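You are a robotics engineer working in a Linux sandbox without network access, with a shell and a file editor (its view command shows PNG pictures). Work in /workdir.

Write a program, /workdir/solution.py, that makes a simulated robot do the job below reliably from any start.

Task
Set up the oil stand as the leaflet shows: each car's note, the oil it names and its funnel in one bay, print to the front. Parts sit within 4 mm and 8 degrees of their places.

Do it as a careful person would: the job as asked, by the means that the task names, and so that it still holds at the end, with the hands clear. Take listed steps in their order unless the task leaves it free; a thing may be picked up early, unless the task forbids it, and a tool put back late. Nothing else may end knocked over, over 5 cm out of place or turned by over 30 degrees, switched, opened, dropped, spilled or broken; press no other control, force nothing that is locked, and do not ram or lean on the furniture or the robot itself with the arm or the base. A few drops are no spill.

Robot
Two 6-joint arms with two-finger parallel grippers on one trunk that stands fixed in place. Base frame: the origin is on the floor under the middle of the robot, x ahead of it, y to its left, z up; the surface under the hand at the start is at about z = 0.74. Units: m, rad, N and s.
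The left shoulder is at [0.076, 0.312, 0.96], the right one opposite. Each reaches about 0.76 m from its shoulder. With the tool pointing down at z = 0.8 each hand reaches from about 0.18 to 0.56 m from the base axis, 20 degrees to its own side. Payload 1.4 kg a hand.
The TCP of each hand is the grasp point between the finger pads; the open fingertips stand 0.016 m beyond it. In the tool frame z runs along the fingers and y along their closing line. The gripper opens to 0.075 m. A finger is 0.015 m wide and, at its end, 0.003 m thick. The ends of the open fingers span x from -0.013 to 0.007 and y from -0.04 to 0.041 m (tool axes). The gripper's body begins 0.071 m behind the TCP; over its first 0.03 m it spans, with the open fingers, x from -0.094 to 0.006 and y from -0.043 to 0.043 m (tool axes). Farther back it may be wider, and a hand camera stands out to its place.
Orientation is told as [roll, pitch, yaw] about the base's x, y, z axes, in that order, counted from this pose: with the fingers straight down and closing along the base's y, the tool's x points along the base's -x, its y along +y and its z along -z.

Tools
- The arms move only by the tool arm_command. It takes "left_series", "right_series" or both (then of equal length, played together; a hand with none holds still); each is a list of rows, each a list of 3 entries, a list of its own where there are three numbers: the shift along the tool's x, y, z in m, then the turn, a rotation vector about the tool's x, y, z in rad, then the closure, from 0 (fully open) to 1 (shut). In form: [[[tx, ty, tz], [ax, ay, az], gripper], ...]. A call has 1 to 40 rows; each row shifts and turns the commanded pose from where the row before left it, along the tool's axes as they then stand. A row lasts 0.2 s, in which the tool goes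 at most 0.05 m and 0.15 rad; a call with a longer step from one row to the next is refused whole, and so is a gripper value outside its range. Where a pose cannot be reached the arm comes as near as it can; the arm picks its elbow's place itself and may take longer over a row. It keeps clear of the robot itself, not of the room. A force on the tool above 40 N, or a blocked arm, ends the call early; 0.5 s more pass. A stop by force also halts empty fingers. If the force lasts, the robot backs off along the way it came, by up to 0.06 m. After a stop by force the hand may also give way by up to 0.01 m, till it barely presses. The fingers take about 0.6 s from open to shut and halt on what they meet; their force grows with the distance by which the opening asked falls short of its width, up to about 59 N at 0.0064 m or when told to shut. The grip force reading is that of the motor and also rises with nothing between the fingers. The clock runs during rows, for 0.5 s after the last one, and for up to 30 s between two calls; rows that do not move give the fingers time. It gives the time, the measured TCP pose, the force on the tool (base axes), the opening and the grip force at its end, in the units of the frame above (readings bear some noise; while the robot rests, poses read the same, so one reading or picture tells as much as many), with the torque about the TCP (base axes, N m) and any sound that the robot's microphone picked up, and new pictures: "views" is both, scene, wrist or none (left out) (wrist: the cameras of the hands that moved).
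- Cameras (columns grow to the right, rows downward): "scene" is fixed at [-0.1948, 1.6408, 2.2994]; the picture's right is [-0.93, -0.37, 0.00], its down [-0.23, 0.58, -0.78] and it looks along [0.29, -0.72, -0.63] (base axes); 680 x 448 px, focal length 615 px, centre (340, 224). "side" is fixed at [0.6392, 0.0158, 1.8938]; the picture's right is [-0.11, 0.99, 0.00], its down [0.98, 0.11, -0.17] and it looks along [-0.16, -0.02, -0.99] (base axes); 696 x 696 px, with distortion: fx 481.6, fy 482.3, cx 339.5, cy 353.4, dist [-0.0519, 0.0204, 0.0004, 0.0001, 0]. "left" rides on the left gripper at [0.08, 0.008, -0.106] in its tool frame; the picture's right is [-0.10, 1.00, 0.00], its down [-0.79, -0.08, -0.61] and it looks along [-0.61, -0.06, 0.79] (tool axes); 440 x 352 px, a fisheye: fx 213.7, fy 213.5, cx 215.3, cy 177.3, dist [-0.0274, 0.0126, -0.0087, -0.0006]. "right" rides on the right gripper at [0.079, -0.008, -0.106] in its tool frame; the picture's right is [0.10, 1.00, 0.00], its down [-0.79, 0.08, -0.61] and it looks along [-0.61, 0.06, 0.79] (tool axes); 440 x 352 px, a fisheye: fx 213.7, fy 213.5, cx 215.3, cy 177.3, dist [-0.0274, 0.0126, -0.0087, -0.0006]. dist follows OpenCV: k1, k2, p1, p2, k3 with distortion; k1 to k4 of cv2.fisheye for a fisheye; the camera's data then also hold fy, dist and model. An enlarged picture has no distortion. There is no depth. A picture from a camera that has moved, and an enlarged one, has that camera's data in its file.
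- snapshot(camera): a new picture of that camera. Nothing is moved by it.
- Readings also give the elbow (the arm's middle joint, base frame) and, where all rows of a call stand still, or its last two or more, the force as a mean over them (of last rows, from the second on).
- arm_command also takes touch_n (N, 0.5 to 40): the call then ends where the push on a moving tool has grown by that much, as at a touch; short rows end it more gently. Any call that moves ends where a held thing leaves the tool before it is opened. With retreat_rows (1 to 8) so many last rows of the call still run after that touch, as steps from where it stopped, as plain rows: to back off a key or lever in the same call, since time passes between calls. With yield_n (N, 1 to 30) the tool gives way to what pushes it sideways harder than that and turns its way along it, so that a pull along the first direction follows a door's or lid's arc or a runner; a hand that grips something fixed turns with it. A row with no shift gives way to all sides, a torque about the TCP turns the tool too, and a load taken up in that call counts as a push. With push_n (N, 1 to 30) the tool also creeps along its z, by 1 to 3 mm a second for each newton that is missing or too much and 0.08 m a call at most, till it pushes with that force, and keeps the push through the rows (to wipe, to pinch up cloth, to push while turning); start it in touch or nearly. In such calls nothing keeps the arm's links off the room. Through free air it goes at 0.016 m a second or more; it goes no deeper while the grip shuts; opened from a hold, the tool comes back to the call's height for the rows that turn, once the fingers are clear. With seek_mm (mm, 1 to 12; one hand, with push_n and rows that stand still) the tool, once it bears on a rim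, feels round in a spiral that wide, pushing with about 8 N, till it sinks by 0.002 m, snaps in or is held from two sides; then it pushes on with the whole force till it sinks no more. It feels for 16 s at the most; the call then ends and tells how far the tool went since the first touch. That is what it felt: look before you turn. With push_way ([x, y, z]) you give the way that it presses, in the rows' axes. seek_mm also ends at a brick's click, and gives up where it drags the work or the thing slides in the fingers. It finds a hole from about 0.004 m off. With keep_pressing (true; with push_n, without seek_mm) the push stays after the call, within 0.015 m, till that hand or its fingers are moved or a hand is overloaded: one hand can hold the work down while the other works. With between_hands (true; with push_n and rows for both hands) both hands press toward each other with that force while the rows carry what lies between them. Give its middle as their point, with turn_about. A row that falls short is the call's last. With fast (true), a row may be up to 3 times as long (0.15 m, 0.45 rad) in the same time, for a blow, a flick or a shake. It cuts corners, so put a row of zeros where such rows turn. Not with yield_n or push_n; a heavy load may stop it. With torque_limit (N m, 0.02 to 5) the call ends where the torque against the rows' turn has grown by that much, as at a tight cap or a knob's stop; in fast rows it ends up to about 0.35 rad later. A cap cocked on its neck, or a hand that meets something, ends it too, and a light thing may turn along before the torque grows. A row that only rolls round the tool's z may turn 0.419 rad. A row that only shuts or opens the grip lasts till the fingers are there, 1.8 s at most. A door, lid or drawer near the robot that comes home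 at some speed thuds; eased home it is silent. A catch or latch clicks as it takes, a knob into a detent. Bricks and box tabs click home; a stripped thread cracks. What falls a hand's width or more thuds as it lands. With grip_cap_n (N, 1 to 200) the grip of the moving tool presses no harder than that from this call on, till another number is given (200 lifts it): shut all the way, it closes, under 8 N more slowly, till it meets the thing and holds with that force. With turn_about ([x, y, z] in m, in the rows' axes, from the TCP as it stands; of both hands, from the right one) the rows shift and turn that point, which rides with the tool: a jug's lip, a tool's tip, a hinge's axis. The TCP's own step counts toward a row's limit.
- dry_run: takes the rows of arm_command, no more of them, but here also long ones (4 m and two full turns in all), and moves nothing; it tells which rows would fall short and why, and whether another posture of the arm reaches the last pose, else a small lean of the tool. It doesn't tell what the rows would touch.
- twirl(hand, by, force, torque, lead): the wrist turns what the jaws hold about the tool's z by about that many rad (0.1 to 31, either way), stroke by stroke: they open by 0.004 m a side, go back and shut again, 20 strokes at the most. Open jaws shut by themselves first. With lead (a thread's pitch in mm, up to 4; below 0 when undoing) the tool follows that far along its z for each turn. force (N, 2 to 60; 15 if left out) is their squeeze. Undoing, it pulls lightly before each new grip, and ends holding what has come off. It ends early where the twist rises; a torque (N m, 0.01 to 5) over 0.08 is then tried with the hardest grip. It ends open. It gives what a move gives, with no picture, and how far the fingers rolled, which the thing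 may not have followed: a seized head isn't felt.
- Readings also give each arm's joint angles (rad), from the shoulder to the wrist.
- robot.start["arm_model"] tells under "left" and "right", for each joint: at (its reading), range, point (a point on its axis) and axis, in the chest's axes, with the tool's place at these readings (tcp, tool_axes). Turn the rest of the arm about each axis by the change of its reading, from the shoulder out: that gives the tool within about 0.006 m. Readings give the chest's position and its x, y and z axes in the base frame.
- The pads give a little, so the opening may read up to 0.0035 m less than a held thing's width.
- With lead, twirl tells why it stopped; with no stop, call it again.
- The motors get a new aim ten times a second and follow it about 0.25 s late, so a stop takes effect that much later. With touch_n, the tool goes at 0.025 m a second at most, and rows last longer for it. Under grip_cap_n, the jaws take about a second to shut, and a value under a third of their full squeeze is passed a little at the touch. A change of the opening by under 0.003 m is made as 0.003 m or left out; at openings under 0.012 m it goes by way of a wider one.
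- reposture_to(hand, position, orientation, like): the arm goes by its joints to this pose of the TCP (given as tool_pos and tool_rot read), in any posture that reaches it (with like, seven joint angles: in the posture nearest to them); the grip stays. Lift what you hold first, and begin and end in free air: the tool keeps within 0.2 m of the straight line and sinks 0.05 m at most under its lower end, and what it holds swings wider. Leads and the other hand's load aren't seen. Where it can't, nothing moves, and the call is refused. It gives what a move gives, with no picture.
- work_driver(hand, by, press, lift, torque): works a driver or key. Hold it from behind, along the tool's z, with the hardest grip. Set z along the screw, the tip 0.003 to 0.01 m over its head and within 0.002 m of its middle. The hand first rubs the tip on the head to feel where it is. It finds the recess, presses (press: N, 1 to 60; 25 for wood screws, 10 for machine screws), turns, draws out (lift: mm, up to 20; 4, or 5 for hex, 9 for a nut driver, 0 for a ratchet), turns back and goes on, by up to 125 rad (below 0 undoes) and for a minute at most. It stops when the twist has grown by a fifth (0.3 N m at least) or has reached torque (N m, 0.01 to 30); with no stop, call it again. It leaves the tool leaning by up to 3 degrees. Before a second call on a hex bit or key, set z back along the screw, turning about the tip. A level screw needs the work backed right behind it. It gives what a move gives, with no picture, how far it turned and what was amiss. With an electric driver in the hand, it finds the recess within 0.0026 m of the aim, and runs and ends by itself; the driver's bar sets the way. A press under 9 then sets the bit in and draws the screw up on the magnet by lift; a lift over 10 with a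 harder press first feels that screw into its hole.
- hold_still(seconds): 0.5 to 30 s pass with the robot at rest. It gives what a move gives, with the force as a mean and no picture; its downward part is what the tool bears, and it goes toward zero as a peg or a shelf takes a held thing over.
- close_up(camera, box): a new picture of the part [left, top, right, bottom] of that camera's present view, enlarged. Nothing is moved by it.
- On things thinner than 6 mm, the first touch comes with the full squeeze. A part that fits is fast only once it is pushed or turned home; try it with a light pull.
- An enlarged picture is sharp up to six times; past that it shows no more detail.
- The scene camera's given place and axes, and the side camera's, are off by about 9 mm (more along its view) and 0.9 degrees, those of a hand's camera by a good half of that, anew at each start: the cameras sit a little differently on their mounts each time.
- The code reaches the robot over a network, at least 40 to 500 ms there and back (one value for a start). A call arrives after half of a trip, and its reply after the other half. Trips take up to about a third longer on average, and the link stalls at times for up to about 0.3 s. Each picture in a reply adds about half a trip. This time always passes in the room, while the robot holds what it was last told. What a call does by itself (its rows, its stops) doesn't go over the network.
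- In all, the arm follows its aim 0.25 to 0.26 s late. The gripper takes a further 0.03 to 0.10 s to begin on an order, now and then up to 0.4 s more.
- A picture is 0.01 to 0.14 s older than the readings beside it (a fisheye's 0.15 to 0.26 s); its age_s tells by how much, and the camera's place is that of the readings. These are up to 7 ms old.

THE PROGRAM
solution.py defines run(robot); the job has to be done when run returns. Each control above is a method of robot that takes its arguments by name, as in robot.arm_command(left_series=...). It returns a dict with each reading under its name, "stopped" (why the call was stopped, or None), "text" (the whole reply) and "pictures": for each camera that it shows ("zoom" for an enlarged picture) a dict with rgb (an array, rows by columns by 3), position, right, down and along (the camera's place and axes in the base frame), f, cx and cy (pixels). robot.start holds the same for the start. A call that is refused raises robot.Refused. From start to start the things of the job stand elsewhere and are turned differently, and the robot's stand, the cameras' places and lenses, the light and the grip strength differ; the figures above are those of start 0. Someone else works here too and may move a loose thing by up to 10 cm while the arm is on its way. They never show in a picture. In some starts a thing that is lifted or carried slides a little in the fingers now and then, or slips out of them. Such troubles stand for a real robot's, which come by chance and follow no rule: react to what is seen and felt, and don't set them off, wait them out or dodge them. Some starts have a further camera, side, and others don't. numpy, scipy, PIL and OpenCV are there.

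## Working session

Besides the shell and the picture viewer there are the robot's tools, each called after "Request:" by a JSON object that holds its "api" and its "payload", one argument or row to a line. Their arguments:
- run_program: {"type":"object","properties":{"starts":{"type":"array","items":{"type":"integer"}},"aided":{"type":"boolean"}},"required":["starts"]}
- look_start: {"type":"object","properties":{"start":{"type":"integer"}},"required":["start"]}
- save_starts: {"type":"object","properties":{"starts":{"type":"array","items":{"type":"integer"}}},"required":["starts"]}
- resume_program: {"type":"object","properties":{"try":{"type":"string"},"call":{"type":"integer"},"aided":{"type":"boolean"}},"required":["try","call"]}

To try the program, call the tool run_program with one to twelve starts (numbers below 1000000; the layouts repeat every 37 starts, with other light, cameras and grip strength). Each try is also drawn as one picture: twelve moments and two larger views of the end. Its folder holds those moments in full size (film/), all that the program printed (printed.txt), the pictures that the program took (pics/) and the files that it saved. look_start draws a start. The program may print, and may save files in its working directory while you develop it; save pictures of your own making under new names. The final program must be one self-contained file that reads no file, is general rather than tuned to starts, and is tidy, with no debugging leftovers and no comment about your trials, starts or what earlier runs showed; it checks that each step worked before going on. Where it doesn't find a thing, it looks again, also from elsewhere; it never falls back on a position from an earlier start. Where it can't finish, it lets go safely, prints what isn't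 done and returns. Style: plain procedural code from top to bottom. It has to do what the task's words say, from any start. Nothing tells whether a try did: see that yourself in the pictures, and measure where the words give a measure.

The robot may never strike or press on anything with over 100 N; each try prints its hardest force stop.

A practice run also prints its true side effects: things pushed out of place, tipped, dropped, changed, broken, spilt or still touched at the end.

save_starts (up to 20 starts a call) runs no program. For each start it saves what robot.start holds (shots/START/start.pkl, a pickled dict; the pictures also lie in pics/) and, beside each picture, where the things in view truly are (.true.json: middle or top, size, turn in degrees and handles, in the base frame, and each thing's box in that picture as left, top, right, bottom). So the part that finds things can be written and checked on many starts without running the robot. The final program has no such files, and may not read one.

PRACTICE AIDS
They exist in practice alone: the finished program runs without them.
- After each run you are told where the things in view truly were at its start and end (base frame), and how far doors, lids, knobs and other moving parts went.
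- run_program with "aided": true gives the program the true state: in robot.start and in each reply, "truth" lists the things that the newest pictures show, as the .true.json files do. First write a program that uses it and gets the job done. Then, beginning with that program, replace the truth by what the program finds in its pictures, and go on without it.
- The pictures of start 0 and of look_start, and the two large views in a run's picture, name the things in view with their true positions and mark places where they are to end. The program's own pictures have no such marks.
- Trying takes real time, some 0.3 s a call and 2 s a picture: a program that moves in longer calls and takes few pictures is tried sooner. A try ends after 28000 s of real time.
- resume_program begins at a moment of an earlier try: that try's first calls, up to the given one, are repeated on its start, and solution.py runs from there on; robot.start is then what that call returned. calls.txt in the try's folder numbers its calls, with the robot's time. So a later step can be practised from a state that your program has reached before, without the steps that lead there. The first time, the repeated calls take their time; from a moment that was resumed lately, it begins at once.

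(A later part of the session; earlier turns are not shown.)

```bash
cd /workdir && cat p_plan.py p_move.py
```

```text
# ---------------------------------------------------------------- room and routes

FAR = 0.03
JOINT_WEIGHTS = vec(1, 1, 0.8, 0.5, 0.4, 0.3)
SURROUNDINGS = neighbours() + [(np.eye(4), STAND["solids"])]
CROSSBEAM = np.array([solid(25, 0, 798, 862, 141, 420), solid(-50, 0, 862, 1800, 45, 45, 45)])
UNSEEN = np.eye(4), np.array([solid(0, 0, 0, 150, 300, 450)])
LINK_BALLS = {2: vec(*[(0, 0, z, 52) for z in range(0, 220, 40)]) * MM,
              3: vec((0, -18, 0, 42), (0, 18, 0, 42), (0, 0, -35, 36)) * MM,
              4: vec(*[(x, 0, 0, 38) for x in (-42, -14, 14, 42)]) * MM}


def gaps(bodies, balls):
    """How far each ball (middle, radius) is from the nearest body, up to FAR."""
    flat = balls.reshape(-1, 4)
    gap = np.full(len(flat), FAR)
    for T, solids in bodies:
        p, reach = apply(inv(T), flat[:, :3]), flat[:, 3] + FAR
        near = np.arange(len(flat))
        for i in (2, 0, 1):
            low, high = (solids[:, i] - solids[:, 3 + i]).min(), (solids[:, i] + solids[:, 3 + i]).max()
            near = near[np.abs(p[near, i] - (low + high) / 2) < (high - low) / 2 + reach[near]]
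        dx, dy, dz = np.moveaxis(np.abs(p[near, None] - solids[:, :3]) - solids[:, 3:6] + solids[:, 6:] * (1, 1, 0), -1, 0)
        across = corner_gap(dx, dy) - solids[:, 6]
        gap[near] = np.minimum(gap[near], corner_gap(across, dz).min(1) - flat[near, 3])
    return gap.reshape(balls.shape[:-1])


def corner_gap(a, b):
    return np.hypot(np.maximum(a, 0), np.maximum(b, 0)) + np.minimum(np.maximum(a, b), 0)


def carried(T, balls):
    points = apply(T, balls[:, :3])
    return np.concatenate([points, np.broadcast_to(balls[:, 3:], points.shape[:-1] + (1,))], -1)


def skin_balls(thing, T=np.eye(4)):
    return np.insert(apply(T, thing.form["skin"]), 3, 0.0, axis=-1)


def arm_balls(arm, q, own):
    """The balls of the arm's links, the forearm's first, and then those given in the tool's frame."""
    frames = arm.bias @ base_of(arm.model) @ np.array(joint_frames(arm.hand, q + arm.model[6:12]))
    return np.concatenate([carried(frames[k], balls) for k, balls in LINK_BALLS.items()]
                          + [carried(frames[6] @ step(arm.model[12:]), own)], -2)


def own_balls(arm):
    balls = hand_balls(arm.width)
    return np.vstack([balls, skin_balls(arm.held, arm.held.in_hand)]) if arm.held else balls


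def room(arm, q, bodies, own):
    """The arm's clearances in each posture: from each of the bodies, and of the hand from its own forearm."""
    balls = arm_balls(arm, q, own)
    fore, hand = balls[..., None, :len(LINK_BALLS[2]), :], balls[..., np.flatnonzero(np.hypot(own[:, 0], own[:, 1]) > 0.055) - len(own), None, :]
    to_self = np.linalg.norm(fore[..., :3] - hand[..., :3], axis=-1) - fore[..., 3] - hand[..., 3] + 0.02
    return np.stack([gaps([body], balls).min(-1) for body in bodies] + [to_self.min((-1, -2), initial=FAR)], -1)


def bodies_of(job, *left_out):
    names = [t.name for t in left_out if t]
    return [(t.T, t.form["solids"]) for t in job.things.values() if t.T is not None and t.name not in names]


def trunk_pose(job):
    """The robot's base frame. The fingertips' readings tell it best."""
    offsets = [seen[:3, 3] - forward(arm.hand, q)[:3, 3] for arm in job.arms.values() for q, seen, _ in arm.sightings[:8]]
    return shift(np.mean(offsets, 0) if offsets else -AHEAD)


def scenery(job, *left_out):
    return SURROUNDINGS + [(job.trunk, CROSSBEAM)] + bodies_of(job, *left_out)


def other_arm(job, arm):
    return next(other for other in job.arms.values() if other is not arm)


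def arm_body(arm, margin=0.0, sinking=0.0):
    """An arm as a body, with a margin all round and room to sink."""
    balls = arm_balls(arm, arm.q, hand_balls(arm.width))
    balls = balls[balls[:, 3] > 0.016] + (0, 0, 0, margin)
    return np.eye(4), balls[:, (0, 1, 2, 3, 3, 3, 3)] + sinking / 2 * vec(0, 0, -1, 0, 0, 1, 0)


def obstacles(job, arm):
    other = other_arm(job, arm)
    return scenery(job, arm.held) + [arm_body(other, 0.03, 0.11 if other.held else 0)] + ([UNSEEN] if job.searching else [])


def between(a, b, grain=0.025):
    return np.linspace(a, b, 2 + int(np.abs(b - a).max() / grain))


def route(job, arm, goal):
    """Postures up to the goal, to each of which the arm can go straight by its joints, or None.

    The shortest chain through random postures is checked; a spot that is not free makes all ways near it dearer."""
    bodies, own = obstacles(job, arm), own_balls(arm)
    ends = np.array([arm.q, goal])
    end_tools, end_room = tool_at(arm, ends), room(arm, ends, bodies, own)
    up = arm.held.in_hand[:3, 2] if arm.held and arm.held.kind in UPRIGHT else None

    def free(q):
        tools = tool_at(arm, q)
        far, angle = apart(tools[:, None, None], end_tools[:, None])
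        needed = np.minimum(end_room + 0.3 * far, 0) + 0.7 * np.maximum(end_room, 0) - 0.001 + 0.06 * far + 0.006 * angle
        ok = (room(arm, q, bodies, own) > np.minimum(needed.min(1), 0.02)).all(1)
        return ok if up is None else ok & (tools[:, 2, :3] @ up > min(0.85, (end_tools[:, 2, :3] @ up).min() - 0.1))

    if free(between(*ends)).all():
        return [goal]
    for count, scatter in ((400, 1.0), (1500, 1.3), (2500, 1.8)):
        away = [shift(d * way) @ T for T in end_tools for d in (0.02, 0.04, 0.07, 0.11)
                for way in (Z, -T[:3, 2], unit(Z - T[:3, 2]), unit(Z - 2 * X))]
        line = tool_at(arm, ends[0] + np.clip(RANDOM.uniform(-0.3, 1.3, (count, 1)), 0, 1) * (ends[1] - ends[0]))
        noise = RANDOM.normal(size=(count, 6)) * vec(0.07, 0.07, 0.06, 0.25, 0.25, 0.35) * RANDOM.uniform(0.2, scatter, (count, 1))
        tools = pose(spin(noise[:, 3:])[:, :3, :3] @ line[:, :3, :3], line[:, :3, 3] + noise[:, :3] + (-0.02, 0, 0.08))
        q, slack = joints_for(arm, np.concatenate([away, tools]))
        nodes = np.vstack([ends, q[slack > 0.05][free(q[slack > 0.05])][:400]])
        length = np.linalg.norm((nodes[:, None] - nodes) * JOINT_WEIGHTS, axis=-1)
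        cost, checked = length + 0.12, np.zeros(length.shape, bool)
        for _ in range(count // 8):
            before = dijkstra(cost, indices=1, return_predecessors=True)[1]
            if before[0] < 0:
                break
            chain = [0]
            while chain[-1] != 1:
                chain.append(before[chain[-1]])
            for i, j in zip(chain, chain[1:]):
                q = between(nodes[i], nodes[j])
                bad = [] if checked[i, j] else q[~free(q)]
                checked[i, j] = checked[j, i] = True
                if len(bad):
                    far = np.linalg.norm((nodes - bad[len(bad) // 2]) * JOINT_WEIGHTS, axis=1)
                    cost += 0.15 * np.exp((length - far - far[:, None]) / 0.03) * ~checked
                    cost[i, j] = cost[j, i] = 0
                    break
            else:
                return list(nodes[chain[1:]])
    return None


def in_view(pic, cameras, points):
    """For cameras like the picture's at these poses: how well each point would show, from 0 to 1."""
    v = apply(inv(cameras), points)
    inner = cv2.erode(pic.free, np.ones((15, 15), np.uint8), borderValue=0)
    return sample(inner, to_pixels(pic, v)) * np.minimum(0.2 / np.linalg.norm(v, axis=-1), 1)


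def hidden_from(eyes, points, bodies):
    """For each eye, which of the points the bodies hide from it."""
    return blocked(np.tile(points, (len(eyes), 1)), np.repeat(eyes, len(points), 0), bodies).reshape(len(eyes), len(points))


def viewpoints(job, arm, points, screens, earlier, toward):
    """Postures, the best first, that show the points and the stand, and from other sides than earlier pictures.

    The points may be wanted from the side that they look toward."""
    eyes = points[RANDOM.integers(len(points), size=8000)] + RANDOM.normal(size=(8000, 3)) * (0.13, 0.13, 0)
    eyes[:, 2] = RANDOM.uniform(0.15, 0.42, 8000)
    facing = spin(RANDOM.normal(size=(8000, 3)) * (0.5, 0.5, 0)) @ turn(Z, RANDOM.uniform(-np.pi, np.pi, 8000))
    q, slack = joints_for(arm, shift(eyes) @ facing @ pose(DOWN) @ shift(-arm.mount[:3, 3]))
    q = q[slack > 0.12]
    cameras = tool_at(arm, q) @ arm.mount
    ways = unit(cameras[:, None, :3, 3] - points)
    worth = in_view(arm.pic, cameras, points) * np.clip(2 * ways[..., 2], 0, 1) * np.exp(2 * ways @ toward)
    for pic in earlier:
        alike = np.exp(3 * ((ways * unit(pic.T[:3, 3] - points)).sum(-1) - 1))
        worth *= 1 - (0.3 + 0.7 * alike) * in_view(pic, pic.T, points)
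    score = worth.mean(1) * (0.15 + (in_view(arm.pic, cameras, STAND["marks"][::4, :3]) > 0).mean(1) ** 2)
    for seen in arm.sightings[-8:]:
        score *= 1 - 0.5 * np.exp(-((q - seen[0]) ** 2).sum(1) / 0.7)
    score *= np.exp(-0.06 * np.abs(q - arm.q).sum(1))
    best = np.argsort(-score)[:600]
    best = best[room(arm, q[best], obstacles(job, arm), own_balls(arm)).min(1) > 0.025][:80]
    shown = (worth[best] * ~hidden_from(cameras[best, :3, 3], points, screens)).sum(1) / (worth[best].sum(1) + 1e-9)
    return q[best[np.argsort(-score[best] * shown ** 2)]]


# ---------------------------------------------------------------- moving and looking

PLAY, STIFFNESS = np.radians((0.2, 0.3, 0.2, 0.12, 0.22, 0.2)), vec(80, 80, 80, 10, 10, 10)
WEIGHT = {"tray": 1.6, "rail": 1.3, "funnel": 0.2, "bottle": 2.6, "note": 0.1}


class Setback(Exception):
    """A step did not work."""


def aimed_joints(arm):
    return inverse(arm.hand, arm.aim)[0]


def timed(arm, q, pace):
    """Tool poses, one for each row, along a close chain of postures, starting and ending gently."""
    T = forward(arm.hand, q)
    far, angle = apart(T[:-1], T[1:])
    length = np.r_[0, np.cumsum(np.maximum.reduce([far / 0.045, angle / 0.14, np.abs(np.diff(q, axis=0)).max(1) / 0.16]))]
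    t = np.linspace(0, 1, int(1.5 * length[-1] / pace) + 3)[1:]
    return forward(arm.hand, np.array([np.interp(t * t * (3 - 2 * t) * length[-1], length, joint) for joint in q.T]).T)


def send(job, arm, poses, **options):
    """Command the tool through these poses, as the robot reckons them. It takes rows to four decimals."""
    for i in range(0, len(poses), 40):
        aim, rows = arm.aim, []
        for T in poses[i:i + 40]:
            d = unstep(inv(aim) @ T).round(4)
            aim = aim @ step(d)
            rows.append([d[:3].tolist(), d[3:].tolist(), arm.closure])
        reply = job.robot.arm_command(**{arm.hand + "_series": rows}, **options)
        arm.aim, arm.q, arm.width = aim, read_joints(reply, arm.hand), reply[arm.hand + "_gripper_width"]
        if arm.held:
            arm.held.T = tool_at(arm, arm.q) @ arm.held.in_hand
        if reply["stopped"] or "out of reach" in reply["text"]:
            arm.aim = read_pose(reply, arm.hand)
            raise Setback(f"the {arm.hand} arm ended early: {reply['stopped'] or 'out of reach'}")
    return reply


def give(arm, q):
    """How far the joints give under the held thing's weight."""
    if not arm.held:
        return 0.0
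    frames = joint_frames(arm.hand, q + arm.model[6:12])
    middle = middle_of(arm.held, frames[6] @ arm.held.in_hand)
    levers = [np.cross(F[:, :3, axis], middle - F[:, :3, 3])[:, 2] for F, axis in zip(frames, (2, 1, 1, 1, 0, 2))]
    return -WEIGHT[arm.held.kind] * np.array(levers).T / STIFFNESS


def follow(job, arm, chains, pace, touching=False):
    """Go along close chains of postures. Each joint is led by its load, its friction's play and the sag seen so far."""
    aim, poses = aimed_joints(arm), []
    for chain in chains:
        lead = arm.sag - give(arm, chain) + PLAY * np.clip(np.gradient(chain, axis=0) * len(chain) / 0.002, -1, 1)
        aims = np.vstack([aim, np.clip(chain + lead, LOW, HIGH)[1:]])
        poses.append(timed(arm, aims, pace))
        aim = aims[-1]
    send(job, arm, np.concatenate(poses))
    if not touching:
        arm.sag = np.clip(arm.sag + 0.7 * (chain[-1] - arm.q + aim - (chain + lead)[-1]), -0.06, 0.06)


def swing(job, arm, postures):
    """Go straight by the joints from one posture to the next."""
    follow(job, arm, [between(a, b) for a, b in zip([arm.q, *postures], postures)], 0.6 if arm.held else 1.0)
    arm.bias = np.eye(4)


def travel(job, arm, goal):
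    """Go to a posture by a free route."""
    postures = route(job, arm, goal)
    if postures is None:
        raise Setback(f"no free way for the {arm.hand} arm")
    swing(job, arm, postures)


def parked_joints(arm):
    return vec(0.95 * SIDE[arm.hand], -0.2, 1.75, 1.4, 0, 0)


def is_parked(arm):
    return np.abs(arm.q - parked_joints(arm)).max() < 0.05


def park(job, arm):
    if not is_parked(arm):
        travel(job, arm, parked_joints(arm))


def nearest_joints(arm, T):
    """Readings for tool poses. Where a joint is at its end, the foot of the held thing is still kept in its place."""
    foot, aim = arm.held.in_hand if arm.held else np.eye(4), T
    for _ in range(4):
        q = np.clip(joints_for(arm, aim)[0], LOW + 0.015, HIGH - 0.015)
        aim = shift((T @ foot - tool_at(arm, q) @ foot)[..., :3, 3]) @ aim
    return q


def glide(job, arm, *stops, pace=0.35, touching=False):
    """Go in straight lines through true poses of the tool."""
    chains, t = [], np.linspace(0, 1, 12)[:, None]
    for here, stop in zip([tool_at(arm, arm.q), *stops], stops):
        turning = (here @ spin(t * rotvec(inv(here) @ stop)))[:, :3, :3]
        chains.append(nearest_joints(arm, pose(turning, here[:3, 3] * (1 - t) + stop[:3, 3] * t)))
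    follow(job, arm, chains, pace, touching)


def settle(job, arm, tool, way, points, tolerance):
    """Bring the tool to rest at a true pose, as judged at some points that belong to it.

    Each try comes in along the same way, so that the joints' friction acts alike in all of them."""
    goal = nearest_joints(arm, tool)
    back = nearest_joints(arm, shift(-0.008 * way) @ tool) - goal
    back += PLAY * np.sign(back)
    for _ in range(4):
        follow(job, arm, [between(arm.q, goal + back), between(goal + back, goal)], 0.35)
        miss = apply(tool_at(arm, arm.q) @ inv(tool_at(arm, goal)), points) - points
        if np.linalg.norm(miss * (1, 1, 0.5), axis=1).max() < tolerance:
            break


def look(job, arm):
    """Take a picture with the hand's camera, and learn from it where the hand truly is."""
    pic = new_picture(send(job, arm, [arm.aim], views="wrist")["pictures"][arm.hand])
    pic.hand, pic.q, pic.seen = arm.hand, arm.q, None
    place_picture(arm, pic, modelled(arm.hand, arm.model, arm.q))
    if len(arm.mounts) < 4 and not arm.held:
        fit_mount(arm, pic)
        place_picture(arm, pic, pic.tool)
    arm.pic = pic = blot(pic, [apply(pic.tool, points) for points in hand_hulls(arm.width)])
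    sight_stand(arm, pic, bodies_of(job))
    job.trunk = trunk_pose(job)
    place_picture(arm, pic, best_tool(arm, pic))
    arm.bias = pic.tool @ inv(modelled(arm.hand, arm.model, arm.q))
    if arm.held:
        arm.held.T = pic.tool @ arm.held.in_hand
    return pic


def look_at(job, arm, points, earlier, thing=None, toward=0 * Z):
    """Take a picture of the points, which may lie on a thing, from a new side."""
    other = other_arm(job, arm)
    if not other.held:
        park(job, other)
    for q in viewpoints(job, arm, points, scenery(job, thing) + [arm_body(other)], earlier, toward)[:5]:
        postures = route(job, arm, q)
        if postures:
            swing(job, arm, postures)
            return look(job, arm)
    raise Setback(f"no viewpoint for the {arm.hand} hand")


def rise(job, arm):
    """From wherever the hand starts, go up clear of the bench and out to its side."""
    above, slack = inverse(arm.hand, shift(max(1.0 - arm.aim[2, 3], 0) * Z) @ arm.aim)
    swing(job, arm, [above if slack > 0 else arm.q - vec(0, 0.45, 0, 0, 0, 0), parked_joints(arm)])


def find_stand(job, arm):
    """Look ahead, and then to either side, until the hand's camera has seen the stand and the fingers."""
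    side = SIDE[arm.hand]
    for x, y, lean in ((0.33, 0.1, 0.15), (0.3, 0.2, 0.3), (0.36, 0.0, 0.2), (0.27, 0.08, 0.0)):
        view = shift(vec(x, y * side, 1.02)) @ turn(Z, -0.3 * side) @ turn(Y, -lean - 0.15) @ pose(DOWN)
        swing(job, arm, [inverse(arm.hand, view)[0]])
        pic = look(job, arm)
        if arm.sightings and arm.mounts:
            return pic
    raise Setback(f"the {arm.hand} hand does not find the stand")
```

```bash
cd /workdir && cat p_find.py
```

```text
# ---------------------------------------------------------------- finding things

UPRIGHT = ("tray", "rail", "bottle")
SURE, CLEAR = 0.35, 0.45
LYING_FUNNEL = shift(vec(0, 0.1, 0.0044)) @ turn(X, np.pi / 2 - 0.165) @ turn(Z, np.pi)
RACK_SLOTS = shift(dots((-42, 0, 42), [0], [4]) * MM)
ABOUT_FACE = turn(Z, (0, np.pi))

# The ways in which a thing can rest on the bench, the usual one first.
RESTS = {
    "funnel": LYING_FUNNEL @ turn(Z, np.radians(range(0, 360, 15))),
    "bottle": np.concatenate([[np.eye(4)], shift(0.021 * Z) @ turn(Y, np.pi / 2) @ ABOUT_FACE,
                              shift(0.029 * Z) @ turn(X, np.pi / 2) @ ABOUT_FACE]),
    "note": shift(vec(-24, 0, 1) * MM) @ turn(Y, np.pi / 2) @ ABOUT_FACE,
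}


def new_things():
    """The parts in the leaflet's order with their places, and then the other loose things."""
    def thing(name, form, place=None, bay=None):
        kind, goal = name.split()[-1], None if place is None else shift(vec(*place) * MM)
        return SimpleNamespace(name=name, kind=kind, bay=bay, form=form, goal=goal, rests=RESTS.get(kind, np.eye(4)[None]),
                               T=None, in_hand=None, fallen=False, setbacks=[])
    things = [thing("drip tray", tray_shape(), (RAIL_X, 0, PLATE)), thing("funnel rail", rail_shape(), (RAIL_X, 0, POST_TOP))]
    things += [thing(f"{c} funnel", funnel_shape(c), (RAIL_X, y, 33), c) for c, y in BAY.items()]
    things += [thing(f"{body} bottle", bottle_shape(body, c), (POCKET_X, y, PLATE), c)
               for body, (c, y) in zip(("grey", "blue", "green"), BAY.items())]
    things += [thing(f"{c} note", note_shape(c.replace("orange", "vivid")), (SLOT_X, y, PLATE), c) for c, y in BAY.items()]
    things += [thing("note rack", rack_shape()), thing("red bottle", bottle_shape("red", "red"), bay="orange")]
    return {t.name: t for t in things}


def on_bench(points, margin=0.0):
    x, y = points[..., 0], points[..., 1]
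    inside = np.minimum.reduce([x + 0.285, 0.325 - y, (0.46 + x - y) * 0.707, y + 0.42, 0.4 - x])
    return (inside > margin) & ((x < 0.2 - margin) | (np.abs(y + 0.01) > 0.21 + margin))


def bench_grid(pitch, height=0.0):
    points = dots(np.arange(-0.28, 0.33, pitch), np.arange(-0.42, 0.33, pitch), [height])
    return points[on_bench(points)]


def middle_of(thing, T):
    return apply(T, thing.form["skin"].mean(0)[None])[..., 0, :]


def lowest(thing, T):
    return apply(T, thing.form["skin"])[:, 2].min()


def fitted(job, thing, pics, T, spread, about):
    """A thing's fit near T with its match, which tells how well edges and colours agree."""
    others = scenery(job, thing)
    if thing.fallen:
        pics = sorted(pics, key=lambda pic: -likeness([pic], thing.form["marks"], T[None], others[1:])[0])[:3]
    found = fit(pics, thing.form, T, spread, about, others)
    colours = likeness(pics, thing.form["marks"], found.T[None], others[1:], 0.5)[0]
    found.match = found.met * min(found.count / 30, 1) * np.clip(colours / 0.6, 0, 1)
    return found


def refine(job, thing, pics, T, slide=0.004, swing=0.06):
    """Fit a thing that rests on something level."""
    return fitted(job, thing, pics, T, vec(slide, slide, 1e-4, 1e-3, 1e-3, swing), shift(middle_of(thing, T)))


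def search(job, thing, pics):
    """The best fit of a thing that rests on the bench in its usual way."""
    tints, rest, spots, fits = thing.form["marks"], thing.rests[0], bench_grid(0.008), []
    spots = spots[gaps(scenery(job, thing)[1:], np.insert(spots + 0.005 * Z, 3, 0, axis=1)) > 0]
    core = tints[np.argsort(np.linalg.norm(apply(rest, tints[:, :3])[:, :2], axis=1) + (tints[:, 4] < 0))[:8]]
    near = spots[np.argsort(-likeness(pics, core, shift(spots) @ rest))[:220]]
    poses = (shift(near)[:, None] @ turn(Z, np.arange(0, 2 * np.pi, np.pi / 15)) @ rest).reshape(-1, 4, 4)
    score = likeness(pics, tints[::len(tints) // 40 + 1], poses)
    for _ in range(3):
        T = poses[score.argmax()]
        score[np.linalg.norm(middle_of(thing, poses) - middle_of(thing, T), axis=1) < 0.03] = -1
        T = home_in(pics, tints, T, vec(0.007, 0.007, 0, 0, 0, 0.2), shift(middle_of(thing, T)), 120)
        fits.append(refine(job, thing, pics, T, 0.006, 0.3))
        if fits[-1].match > 0.45:
            break
    best = max(fits, key=lambda found: found.match)
    if thing.kind == "bottle":
        best = max((refine(job, thing, pics, best.T @ turn(Z, k * np.pi / 3), 0.004, 0.4) for k in range(6)),
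                   key=lambda found: found.met + 0.03 * np.clip(print_votes(job, thing, pics, found.T), -2, 2))
    return best


def likely_poses(job, thing, pics):
    """Poses of any slant near the thing's last place, the best first, that agree with the colours seen in that room."""
    tints, hull = thing.form["marks"], thing.form["skin"][ConvexHull(thing.form["skin"]).vertices[::2]]
    pitch, size, count = 0.005, vec(72, 72, 36).astype(int), 20000
    corner = middle_of(thing, thing.T) * (1, 1, 0) - pitch * size * (0.5, 0.5, 0) + 0.001 * Z
    spots = corner + pitch * dots(*map(range, size))
    alike = [apply(t.T, t.form["skin"]) for t in job.things.values() if t.bay and t.bay == thing.bay and t is not thing and t.T is not None]
    tones, layer = np.unique(tints[:, 3], return_inverse=True)
    votes = evidence([blot(pic, alike) for pic in pics], spots.reshape(-1, size[2], 3), tones, scenery(job, thing)[1:])
    volume = np.pad(votes.reshape(-1, *size), ((0, 0), (1, 1), (1, 1), (1, 1)))

    mark = RANDOM.choice(np.flatnonzero(tints[:, 4] > 0), count)
    picks = np.array([RANDOM.choice(len(spots), count, p=odds / odds.sum()) for odds in np.exp(12 * votes).reshape(len(tones), -1)])
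    rests = np.where(RANDOM.random((count, 1, 1)) < 0.3, np.eye(4), thing.rests[RANDOM.integers(len(thing.rests), size=count)])
    slants = spin(RANDOM.normal(size=(count, 3)) * RANDOM.uniform(0, 0.5, (count, 1))) @ pose(rests[:, :3, :3])
    poses = shift(spots[picks[layer[mark], range(count)]]) @ turn(Z, RANDOM.uniform(0, 2 * np.pi, count)) @ slants @ shift(-tints[mark, :3])
    middle = shift(hull.mean(0))
    scale = np.repeat((1, 2 / np.linalg.norm(hull - hull.mean(0), axis=1).max()), 3)
    for width, tries, keep in ((0, 1, 400), (8, 30, 200), (6, 30, 120), (5, 30, 80), (4, 30, 80), (3, 30, 80), (2, 30, 80)):
        noise = RANDOM.normal(size=(len(poses), tries, 6)) * np.linspace(0, width * MM, tries)[:, None] * scale
        trials = poses[:, None] @ middle @ step(noise) @ inv(middle)
        trials[..., 2, 3] = np.maximum(trials[..., 2, 3], -(trials[..., 2, :3] @ hull.T).min(-1))
        cells = np.clip(np.rint((apply(trials, tints[:, :3]) - corner) / pitch + 1).astype(int), 0, size + 1)
        score = volume[(layer, *np.moveaxis(cells, -1, 0))] @ tints[:, 4]
        best = np.argsort(-score.max(1))[:keep]
        poses = trials[best, score[best].argmax(1)]
    return poses


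def search_fallen(job, thing, pics):
    """The best fit of a thing that has come to rest anyhow, near its last place."""
    poses, fits, skin = likely_poses(job, thing, pics), [], thing.form["skin"][::5]
    while len(poses) and len(fits) < 10:
        T = poses[0]
        poses = poses[np.linalg.norm(apply(poses - T, skin), axis=-1).max(1) > 0.012]
        for U in T @ turn(Z, np.arange(4 if thing.kind == "bottle" and len(fits) < 8 else 1) * np.pi / 2):
            for _ in range(2):
                found = fitted(job, thing, pics, U, vec(0.005, 0.005, 0.005, 0.2, 0.2, 0.2), shift(middle_of(thing, U)))
                U = found.T
            found.match *= 1 if gaps(scenery(job, thing), skin_balls(thing, U)).min() < 0.005 else 0.3
            fits.append(found)
    return max(fits, key=lambda found: found.match * found.count ** 0.3)


def shown_tone(job, thing, pic, points, tone):
    """The tone at those of a thing's points that show in a picture."""
    uv = project(pic, points)[None]
    shown = (sample(pic.free, uv)[0] > 0) & ~blocked(points, pic.T[:3, 3], scenery(job, thing), 0.003)
    return tone_of(pic, sample(pic.rgb, uv)[0, shown], np.array(tone))


def print_votes(job, thing, pics, T):
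    """Evidence that a thing's print is where the pose T has it (above zero) or on its other side."""
    patch, votes = thing.form["print"], 0.0
    for pic in pics:
        for sign, face in ((1, T), (-1, T @ turn(Z, np.pi))):
            facing = -unit(pic.T[:3, 3] - apply(face, patch).mean(0)) @ face[:3, 0]
            bare = shown_tone(job, thing, pic, apply(face, patch), thing.form["marks"][0, 3])
            if facing > 0.25 and len(bare) > 12:
                votes += sign * facing * len(bare) / len(patch) * np.clip(1 - 2.5 * np.median(bare), -1, 1)
    return votes


def survey(job):
    """Pictures of the whole bench, taken by both hands."""
    pics, points = [], bench_grid(0.05, 0.03)
    for arm in job.arms.values():
        rise(job, arm)
    for arm in job.arms.values():
        park(job, other_arm(job, arm))
        pics.append(find_stand(job, arm))
        for _ in range(5):
            pics.append(look_at(job, arm, points[points[:, 1] * SIDE[arm.hand] > -0.12], pics))
    for pic in pics:
        place_picture(job.arms[pic.hand], pic, best_tool(job.arms[pic.hand], pic))
    return pics


def turned_to_tab(funnel, pics, T):
    """A funnel's pose, turned about its axis to where its colour shows beyond its rim; and how clearly it does."""
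    cones = [apply(T, np.vstack([hoop(*section, 4) for section in pair]) * MM) for pair in zip(FUNNEL, FUNNEL[1:])]
    poses = T @ turn(Z, np.radians(np.arange(0, 360, 1.5)))
    points, weights, score = apply(poses, TAB), np.where(np.abs(TAB[:, 0]) < 0.006, 1 / 15, -1 / 20), 0
    for pic in pics:
        uv, view = project(pic, points), pic.T[:3, 3] - points.mean((0, 1))
        tone = np.clip(tone_of(pic, sample(pic.rgb, uv), funnel.form["marks"][0, 3]), 0, 1)
        size = min(0.2 * abs(view @ T[:3, 2]) / (view @ view), 1)
        score += size * (tone * sample(blot(pic, cones, 1).free, uv)) @ weights
    score = sum(np.roll(score, k) for k in range(-3, 4)) / 7 * (points[:, :, 2].min(1) > 0)
    return poses[score.argmax()], score.max()


def in_stand(thing, T):
    return np.all(np.abs(middle_of(thing, T)[:2]) < (0.085, 0.135))


def first_good(thing, fits):
    """The best of some fits, which are tried until one is good. The first has the benefit of the doubt."""
    best, merit = None, -1
    for found in fits:
        score = found.met ** 2 * found.match * (1.5 if best is None else 1)
        if score > merit:
            best, merit = found, score
        if best.met > 0.75 and best.match > SURE or thing.kind == "note" and best.met > 0.5 and best.count > 30:
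            break
    return best


def measure(job, thing, pics, T):
    """Fit a thing that is at rest near T."""
    about, spread, others = shift(middle_of(thing, T)), vec(0.004, 0.004, 1e-4, 1e-3, 1e-3, 0.06), scenery(job, thing)[1:]
    if thing.fallen or in_stand(thing, T):
        spread = vec(0.003, 0.003, 0.003, 0.04, 0.04, 0.06)
    guesses = (home_in(pics, thing.form["marks"], T, k * spread, about, others=others) if k else T for k in (0, 1, 4))
    return first_good(thing, (fitted(job, thing, pics, guess, spread, about) for guess in guesses))


def fits_in_hand(job, thing, pics, tool):
    """Fits of a held thing: first as it sat in the fingers, then as if it had slid down or turned in them."""
    yield fitted(job, thing, pics, thing.T, vec(0.0015, 0.0004, 0.0015, 0.015, 0.04, 0.015), tool)
    spread, others = vec(0.004, 0.0006, 0.004, 0.02, 0.07, 0.02), scenery(job, thing)[1:]
    loose = spread * vec(1, 1, 1, 3.5, 1, 3.5) if thing.kind in ("bottle", "funnel") else spread
    for drop, widening in ((0, 0), (0.004, 1), (0.008, 3), (0.012, 1), (0.02, 1))[:3 if thing.kind == "note" else 5]:
        about, T = shift(-drop * Z) @ [tool, thing.T]
        T = home_in(pics, thing.form["marks"], T, widening * spread, about, others=others) if widening else T
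        yield fitted(job, thing, pics, fitted(job, thing, pics, T, loose, about).T, loose, about)


def seats_for(job, thing):
    """The places that are made for a thing."""
    slots = job.things["note rack"].T @ RACK_SLOTS if thing.kind == "note" else []
    return [] if thing.goal is None else [thing.goal, *slots]


def seat_fits(job, thing, pics):
    return [refine(job, thing, pics, T, 0.002, 0.02) for T in seats_for(job, thing)]


def righted(job, note, pics, T):
    """Of the four poses in which a note fills the room that it has at T, the one whose print is seen best.

    Where that does not tell, it is the one that is turned the least from the last."""
    middle = shift(0.024 * Z)
    poses = T @ middle @ spin(np.pi * np.eye(4)[:, :3]) @ inv(middle)
    fits = [fitted(job, note, pics, U, vec(0.002, 0.003, 0.003, 0.02, 0.02, 0.02), U @ middle) for U in poses]
    return max(fits, key=lambda found: (found.met - 0.3) * found.count - 8 * apart(found.T, note.T)[1]).T


def facing(job, thing, pics, T):
    """A pose like T in which the thing's tab or print is on the side where it shows; and how clearly it does.

    Of the two like poses of a thing that has neither, it is the one nearer to its pose in the stand."""
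    if thing.kind == "funnel":
        return turned_to_tab(thing, pics, T)
    if thing.kind == "note" and thing.fallen:
        T = righted(job, thing, pics, T)
        return T, abs(print_votes(job, thing, pics, T)) + 0.15
    if "print" in thing.form:
        votes = print_votes(job, thing, pics, T)
        return (T @ turn(Z, np.pi), -votes) if votes < -0.2 else (T, votes)
    return T @ turn(Z, np.pi * (T[0, 0] < 0)), 1.0


def has_stayed(thing, T):
    return thing.T is not None and np.linalg.norm(middle_of(thing, T) - middle_of(thing, thing.T)) < 0.004


def best_fit(job, thing, pics, anyhow):
    """A thing's fit where it was, or else at a usual rest or, if that is asked for, lying anyhow."""
    fits = [] if thing.T is None else [measure(job, thing, pics, thing.T)]
    if fits and fits[0].match > SURE and (has_stayed(thing, fits[0].T) or not anyhow):
        return fits[0]
    fits += seat_fits(job, thing, pics) + ([] if thing.kind == "note" else [search(job, thing, pics)])
    best = max(fits, key=lambda found: found.match * (1.3 if has_stayed(thing, found.T) else 1))
    if anyhow and thing.T is not None and len(pics) > 1:
        found = search_fallen(job, thing, pics)
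        if found.match > best.match * (1.5 if has_stayed(thing, best.T) else 1.05):
            best, thing.fallen = found, thing.fallen or found.match > SURE
    return best


def find(job, thing, pics):
    """Find a thing in these pictures and, as long as that is not sure, in new ones from other sides."""
    pics = list(pics)
    for looks in range(9):
        found = best_fit(job, thing, pics, thing.fallen or looks > 2)
        note("find", thing, found)
        job.searching, toward = found.match < SURE - 0.01 * looks, 0 * Z
        if found.match > SURE / 2:
            points, stayed = apply(found.T, thing.form["skin"][::5]), has_stayed(thing, found.T)
            views = (0 if stayed else 1) + (1 if thing.fallen else 0) - 0.15 * looks
            sure = not job.searching and sum(in_view(pic, pic.T, points).mean() for pic in pics) >= views
            T, clear = facing(job, thing, pics, found.T)
            if thing.kind == "funnel":
                points, toward = apply(found.T, hoop(*disc(142, 38)) * MM), found.T[:3, 2]
            if sure and (clear > CLEAR - 0.05 * looks or stayed and thing.kind in UPRIGHT):
                T = measure(job, thing, pics, T).T if thing.kind == "funnel" or thing.fallen else T
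                thing.T = T if thing.kind == "funnel" else shift(-min(lowest(thing, T), 0) * Z) @ T
                return
        else:
            points = bench_grid(0.04, 0.03)
            if thing.T is not None and looks < 6:
                points = points[np.argsort(np.linalg.norm(points - middle_of(thing, thing.T), axis=1))[:16 + 6 * looks]]
        side = points[:, 1].mean() - job.trunk[1, 3] + (0.1 if looks % 2 else -0.1)
        pics.append(look_at(job, job.arms["left" if side > 0 else "right"], points, pics, thing, toward))
    raise Setback(f"the {thing.name} is not to be found")


def find_all(job):
    pics, things = survey(job), job.things
    loose = [t for kind in ("bottle", "funnel", "rack", "rail", "tray") for t in things.values() if t.kind == kind]
    for thing in loose:
        found = search(job, thing, pics)
        thing.T = facing(job, thing, pics, found.T)[0] if found.match > SURE / 2 else None
    for thing in loose:
        if thing.T is not None or thing.name != "red bottle":
            find(job, thing, pics)
    for thing in things.values():
        if thing.kind == "note":
            found = max(seat_fits(job, thing, pics), key=lambda f: f.match)
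            thing.T = facing(job, thing, pics, found.T)[0]
            if found.match < SURE / 3:
                find(job, thing, pics)
    job.pics = pics
```

```bash
cd /workdir && cat p_grasp.py
```

```text
# ---------------------------------------------------------------- choosing grasps


def grasps(points, yaws, leans, pad):
    """Tool poses, closing level, that put a point of the pads on one of the given points; and a cost for each."""
    points = vec(*points) * MM
    index, yaw, lean = dots(range(len(points)), np.radians(yaws), np.radians(leans)).T
    at = points[index.astype(int)]
    poses = shift(at) @ turn(Z, yaw) @ turn(Y, -lean) @ pose(DOWN) @ shift(-vec(*pad) * MM)
    return poses, 0.4 * lean ** 2 + 400 * at[:, 1] ** 2


def side_grasps(walls, offsets, tip_height, leans):
    """Grasps that close along a thing's x, with the lowest corner of the fingertips at a height."""
    poses, costs = grasps([(x, y, tip_height) for x in walls for y in offsets], (-90, 90), leans, (1.2, 0, 16))
    return shift(0.0062 * np.abs(poses[:, 2, :1]) * Z) @ poses, costs


def edge_grasps(yaw):
    """Grasps of a note by two opposite edges, with the fingertips on the bench if it lies there on either face."""
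    poses, costs = side_grasps((0,), (-12, 0, 12), 0, range(-45, 46, 5))
    return np.concatenate([inv(turn(Z, yaw) @ rest) @ poses for rest in RESTS["note"]]), np.tile(costs, 2) + 0.5


def hooks():
    """Poses of the shut fingers in the rail's middle hole, and a cost for each."""
    tilt, yaw = np.radians(dots(range(0, 41, 10), range(0, 360, 15)).T)
    return shift(0.004 * Z) @ turn(Y, tilt) @ turn(Z, yaw) @ pose(DOWN) @ shift(-FINGER_TIP * Z), 2 * tilt ** 2


def leanings(hinge, *degrees):
    """Ways to let a thing go leaning toward the robot, about an edge at x = hinge; and a cost for each."""
    return shift(hinge * MM * X) @ turn(Y, -np.radians(degrees)) @ shift(-hinge * MM * X), 0.25 * np.arange(len(degrees)) ** 2


def handling(options, width, wide, release, force, entry=0, settings=None, tipping=np.zeros((3, 3)), press=0):
    """A way to hold a thing: its width in the fingers, their opening on the way to it and on letting go, their
    force, how deep it sits in its place, and the poses in which it may be let go there (none: it is not lifted).
    It is tipped about a corner by some degrees and enters some way inward. The fingers may press on past the grasp."""
    return SimpleNamespace(grasps=options[0], costs=options[1], width=width * MM, wide=wide * MM, release=release * MM,
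                           force=force, entry=entry * MM, settings=settings, press=press * MM,
                           tipping=vec(*tipping) * vec(MM, np.pi / 180, MM)[:, None])


ROLLS = np.radians(np.arange(-150, 181, 30))
INTO_HOLE = 88, (turn(Z, ROLLS), 0.6 * np.abs(ROLLS))
INTO_POCKET = 18, leanings(0, 0)
INTO_SLOT = 10.5, leanings(0, 6.5), ((0, 34, 0), (-9, 0, 0), (0, -4, 3))
RIM_GRASPS = grasps([(0, 0, 140.5)], [*range(45, 136, 5), *range(225, 316, 5)], range(-75, 91, 5), (-2, 0, 4))
TAB_GRASPS = grasps([(0, -5, 140.5)], [*range(-25, 26, 10), *range(155, 206, 10)], range(-80, 91, 10), (-2, 0, 4))
CARRYING = {
    "tray": handling(side_grasps((-23.5, 23.5), range(-40, 41, 10), 9, range(-30, 46, 5)), 2.5, 16, 6, 40, 6,
                     leanings(-24.5, 0, 3, 6), ((-24.5, 102.5, 0), (-2.5, -6, 0), (4.5, -5.5, -2.5))),
    "rail": handling(side_grasps((0,), range(-60, 61, 10), 2.5, range(-30, 51, 5)), 40, 54, 50, 50, 17, leanings(-7, 0, 4, 8, 12)),
    "funnel": handling(RIM_GRASPS, 56, 73, 66, 15, *INTO_HOLE),
    "bottle": handling(grasps([(0, 0, 137)], range(0, 360, 10), range(-16, 81, 8), (-0.5, 0, 7)), 30, 52, 42, 45, *INTO_POCKET),
    "note": handling(side_grasps((0,), (0, -10, 10), 36, range(-30, 51, 5)), 2, 18, 8, 30, *INTO_SLOT),
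}
# Further ways to hold a thing that has fallen.
SALVAGING = {
    "funnel": [handling((TAB_GRASPS[0], TAB_GRASPS[1] + 0.7), 66, 75, 75, 15, *INTO_HOLE)],
    "bottle": [handling(grasps([(0, 0, 137)], range(0, 360, 15), (-90, -75, -60, -45, 90), (-0.5, 0, 7)), 30, 52, 42, 45, *INTO_POCKET)],
    "note": [handling(edge_grasps(np.pi / 2), 68, 75, 75, 8, *INTO_SLOT, 3), handling(edge_grasps(0), 48, 62, 58, 8, *INTO_SLOT, 3)],
}
TWISTING, DRAGGING = handling(RIM_GRASPS, 56, 73, 66, 10), handling(hooks(), 0, 0, 0, 10)
STAND_OFF, LIFT, EXTRA_MOVE, HANDY = 0.045, 0.022, 3.0, vec(-0.17, 0, 0)


def sunk(thing, hold, T):
    """How deep a thing at T may sit in the stand or in the rack."""
    return hold.entry * (lowest(thing, T) > 0.002 and abs(T[2, 2]) > 0.7)


def clear_height(thing, hold, T):
    """How far a thing is lifted from T."""
    return LIFT + sunk(thing, hold, T) if hold.settings else 0.0


def reach_costs(arm, hold, T, height):
    """Postures at each grasp, backed off from it and lifted, and their cost by the joints' ranges."""
    tools, balls = T[..., None, :, :] @ hold.grasps, hand_balls(hold.width)
    balls = balls[ConvexHull(balls[:, :3]).vertices]
    ok = (tools[..., 2, :3] @ balls[:, :3].T - balls[:, 3]).min(-1) + tools[..., 2, 3] > -0.002
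    q, slack, tools = np.zeros((3, *ok.shape, 6)), np.zeros((3, *ok.shape)), tools[ok]
    q[:, ok], slack[:, ok] = joints_for(arm, np.array([tools, tools @ shift(-STAND_OFF * Z), shift(height * Z) @ tools]))
    slack = slack.min(0)
    return q, np.where(slack > 0.035, 2.5 * np.exp(-np.maximum(slack, 0) / 0.12), np.inf)


def grasp_costs(job, thing, hold, T, taking=True):
    """The cost of every grasp for taking or leaving a thing at T, for one hand after the other.

    It is infinite where there is no room, and high where the thing does not show on the way to it."""
    height, bodies, result = clear_height(thing, hold, T), scenery(job, thing), []
    loose, tight = hand_balls(hold.wide if taking else hold.release), hand_balls(hold.width)
    skin = apply(T, thing.form["skin"][::len(thing.form["skin"]) // 13])
    tips = loose[:, 2] > -0.025
    lifted = max(gaps(bodies, skin_balls(thing, shift(height * Z) @ T)).min(), 0.001) if height else FAR
    for arm in job.arms.values():
        q, costs = reach_costs(arm, hold, T, height)
        ok, least = np.flatnonzero(np.isfinite(costs)), np.full(len(costs), lifted)
        for way, own, give, others in ((1, loose[~tips], 0, [(T, thing.form["solids"])]), (2, tight[~tips], 0, []), (1, loose[tips], 0.002, [])):
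            for t in (0, 1, 0.5):
                gap = room(arm, q[0, ok] * (1 - t) + q[way, ok] * t, bodies + others, own).min(1)
                least[ok] = np.minimum(least[ok], 4 * (gap + give) if give else gap)
                ok = ok[least[ok] > 0]
        if taking and len(ok):
            eyes = (tool_at(arm, q[1, ok]) @ arm.mount)[:, :3, 3]
            costs[ok] += 5 * hidden_from(eyes, skin, bodies_of(job, thing)).mean(1) ** 3
        result.append(costs + np.where(least > 0, 2.5 * np.exp(-np.maximum(least, 0) / 0.005), np.inf))
    return np.concatenate(result)


def own_costs(job, thing, hold):
    """The cost of every grasp in itself, for one hand after the other. Grasps like those that went wrong cost more."""
    costs = {hand: hold.costs.copy() for hand in job.arms}
    for move in thing.setbacks:
        far, angle = apart(move.grasp, hold.grasps)
        costs[move.arm.hand] += np.exp(-(far / 0.02) ** 2 - (angle / 0.3) ** 2)
    return np.concatenate(list(costs.values()))


def new_move(job, thing, ways, k, target, cost):
    hold, arm, grasp = [(hold, arm, grasp) for hold in ways for arm in job.arms.values() for grasp in hold.grasps][k]
    return SimpleNamespace(thing=thing, hold=hold, arm=arm, grasp=grasp, origin=thing.T, target=target, cost=cost, unseen=False)


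def setting_costs(job, thing, hold):
    """For every grasp, the cost of setting a thing into its place, and the pose in which it is let go."""
    poses = thing.goal @ hold.settings[0]
    costs = np.array([grasp_costs(job, thing, hold, T, False) for T in poses]) + hold.settings[1][:, None]
    return costs.min(0), poses[costs.argmin(0)]


def are_free(job, thing, poses, margin):
    """Which of these poses on the bench have room for the thing."""
    skin = skin_balls(thing, poses)[:, ::3]
    return on_bench(skin, 0.75 * margin).all(1) & (gaps(scenery(job, thing)[1:], skin).min(1) > margin)


def free_stops(job, thing):
    """Poses in which a thing can be set down for a while, the handiest first.

    They are its free slots if it is a note, and spots on the bench, where it rests as usual or as it now does."""
    stops = np.zeros((0, 4, 4))
    if thing.kind == "note":
        notes = [(t.T, t.form["solids"]) for t in job.things.values() if t.kind == "note" and t is not thing]
        stops = np.array([T @ U for T in seats_for(job, thing) for U in ABOUT_FACE if gaps(notes, skin_balls(thing, T)).min() > 0.005])
    spots = bench_grid(0.045)
    spots = spots[(spots[:, 0] < 0.12) & (spots[:, 1] > -0.3)]
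    spots = spots[np.argsort(np.linalg.norm(spots - HANDY, axis=1))]
    rests = thing.rests[np.unique([0, (thing.rests[:, 2, :3] @ thing.T[2, :3]).argmax()])]
    rests = shift(-middle_of(thing, rests) * (1, 1, 0)) @ rests
    poses = (shift(spots)[:, None, None] @ turn(Z, np.arange(0, 2 * np.pi, np.pi / 6))[:, None] @ rests).reshape(-1, 4, 4)
    return np.concatenate([stops.reshape(-1, 4, 4), poses[are_free(job, thing, poses, 0.02)]])


def resting_place(job, arm, hold, origin):
    """Where the held thing can be put down as it now sits in the fingers: where it came from, or else near by."""
    thing, hand = arm.held, list(job.arms).index(arm.hand)
    as_held = SimpleNamespace(**{**vars(hold), "grasps": inv(thing.in_hand)[None]})
    poses = np.concatenate([[origin], free_stops(job, thing)])
    costs = reach_costs(arm, as_held, poses, LIFT)[1][:, 0] + 5 * apart(poses, origin)[0]
    return next((T for T in poses[np.argsort(costs)[:40]] if grasp_costs(job, thing, as_held, T, False)[hand] < 2), origin)


def cheapest_chain(here, via, there, own):
    """From the costs of all grasps here, at each stop, there and in themselves: the cost of the cheapest way
    by one to four stops, its first grasp, and its stops."""
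    onward, choices = there + own, []
    for _ in range(4):
        from_stop = via + onward
        by_stop = own + via + EXTRA_MOVE + from_stop.min(1)[:, None]
        choices.append((by_stop.argmin(0), from_stop.argmin(1), onward < there + own))
        onward = np.minimum(there + own, by_stop.min(0))
    total = here + by_stop.min(0)
    k, chain = total.argmin(), []
    for stop_for, grasp_at, goes_on in choices[::-1]:
        chain.append(stop_for[k])
        k = grasp_at[chain[-1]]
        if not goes_on[k]:
            break
    return total.min(), total.argmin(), chain


def plan_carry(job, thing, later=None):
    """The next move of a thing on its way to its place. Its cost is infinite where there is no way.

    If no grasp serves for the whole way, it goes by way of stops. With `later`, the job as it
    will stand at the thing's turn, it is only brought to a stop from which it can go on then."""
    def costs_at(scene, T):
        return np.concatenate([grasp_costs(scene, thing, hold, T) for hold in ways])

    ways = [CARRYING[thing.kind], *(SALVAGING.get(thing.kind, []) if thing.fallen else [])]
    here, own = costs_at(job, thing.T), np.concatenate([own_costs(job, thing, hold) for hold in ways])
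    there, settings = (np.concatenate(column) for column in zip(*[setting_costs(later or job, thing, hold) for hold in ways]))
    direct = here + own + there + (np.inf if later else 0)
    stops = free_stops(job, thing)[:700000 // len(own)] if direct.min() > EXTRA_MOVE + 1 else []
    if len(stops):
        via = np.hstack([reach_costs(arm, hold, stops, LIFT)[1] for hold in ways for arm in job.arms.values()])
        via += 1.5 * np.linalg.norm(middle_of(thing, stops)[:, :2] - HANDY[:2], axis=1)[:, None]
        checked = set()
        for _ in range(80):
            cost, k, chain = cheapest_chain(here, via, there, own)
            if cost >= direct.min():
                break
            if checked.issuperset(chain):
                return new_move(job, thing, ways, k, stops[chain[0]], cost)
            for stop in set(chain) - checked:
                for scene in filter(None, (job, later)):
                    via[stop] = np.maximum(via[stop], costs_at(scene, stops[stop]))
                checked.add(stop)
    k = direct.argmin()
    return new_move(job, thing, ways, k, settings[k], direct[k])


def plan_slide(job, thing, hold, path, rest):
    """The move that slides a thing along a path of poses as far as pays, given the cost of the rest from each."""
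    costs = np.maximum.accumulate([grasp_costs(job, thing, hold, T) for T in path])
    costs = (costs + own_costs(job, thing, hold) + np.array(rest)[:, None])[1:]
    i, k = np.unravel_index(costs.argmin(), costs.shape)
    return new_move(job, thing, [hold], k, path[i + 1], costs[i, k])


def plan_twist(job, funnel):
    """The move that turns a funnel in its hole, as far toward its proper turn as one grasp allows."""
    angle = rotvec(inv(funnel.goal) @ funnel.T)[2]
    angles = np.linspace(angle, 0, 2 + int(abs(angle) / 0.25))
    path = np.concatenate([[funnel.T], funnel.goal @ turn(Z, angles[1:])])
    return plan_slide(job, funnel, TWISTING, path, 3 * np.sqrt(np.abs(angles)))


def plan_drag(job, rail):
    """The move that draws the rail over the bench, away from the robot, to where it can be gripped."""
    hold, moves = CARRYING["rail"], []
    onward = own_costs(job, rail, hold) + setting_costs(job, rail, hold)[0]
    for way in (X, unit(X + Y), unit(X - Y)):
        path = shift(np.arange(0, 0.1, 0.012)[:, None] * way) @ rail.T
        free = np.minimum.accumulate(np.r_[True, are_free(job, rail, path[1:], 0.004)])
        rest = [(grasp_costs(job, rail, hold, T) + onward).min() if ok else np.inf for T, ok in zip(path, free)]
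        moves.append(plan_slide(job, rail, DRAGGING, path, rest))
    return min(moves, key=lambda move: move.cost)


def foresee(job, count):
    """The job as it will stand when so many parts are set."""
    things = [SimpleNamespace(**{**vars(t), "T": t.goal}) if i < count else t for i, t in enumerate(job.things.values())]
    return SimpleNamespace(**{**vars(job), "things": {t.name: t for t in things}})


def plan_clearing(job, part):
    """The move that takes a bottle aside which would be in this part's way or hard to get at after it, or None."""
    def taking(scene, thing):
        return grasp_costs(scene, thing, CARRYING[thing.kind], thing.T)

    def effort(left_out):
        scene = SimpleNamespace(**{**vars(job), "things": {n: t for n, t in job.things.items() if n not in left_out}})
        here, there = taking(scene, part), setting_costs(scene, part, CARRYING[part.kind])[0]
        return min((here + there).min(), here.min() + there.min() + EXTRA_MOVE * (1 if part.kind in UPRIGHT else 3), 20)

    names = list(job.things)
    now = names.index(part.name)
    bottles = [t for t in list(job.things.values())[now + 1:] if t.kind == "bottle" and t.goal is not None]
    aside = []
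    for bottle in bottles:
        before, after, last = (taking(foresee(job, count), bottle).min() for count in (now, now + 1, names.index(bottle.name)))
        if last > 1.2 and after > before + 0.3:
            aside.append(bottle)
    if bottles and effort([]) > effort([t.name for t in bottles]) + 0.9:
        aside += sorted(bottles, key=lambda bottle: -effort([t.name for t in bottles if t is not bottle]))[:1]
    moves = (plan_carry(job, bottle, foresee(job, names.index(bottle.name))) for bottle in aside)
    return next((move for move in moves if np.isfinite(move.cost)), None)


def hangs(thing):
    """Whether a thing is a funnel that hangs in its own hole, however it is turned."""
    return thing.kind == "funnel" and np.linalg.norm(apply(inv(thing.goal) @ thing.T, 0.087 * Z[None]) - 0.087 * Z) < 0.007


def next_move(job, part):
    if hangs(part):
        return plan_twist(job, part)
    move = plan_clearing(job, part) or plan_carry(job, part)
    if move.thing.kind == "rail" and move.cost > EXTRA_MOVE and not in_stand(part, part.T):
        drag = plan_drag(job, part)
        return drag if drag.cost + 0.5 < move.cost else move
    return move
```

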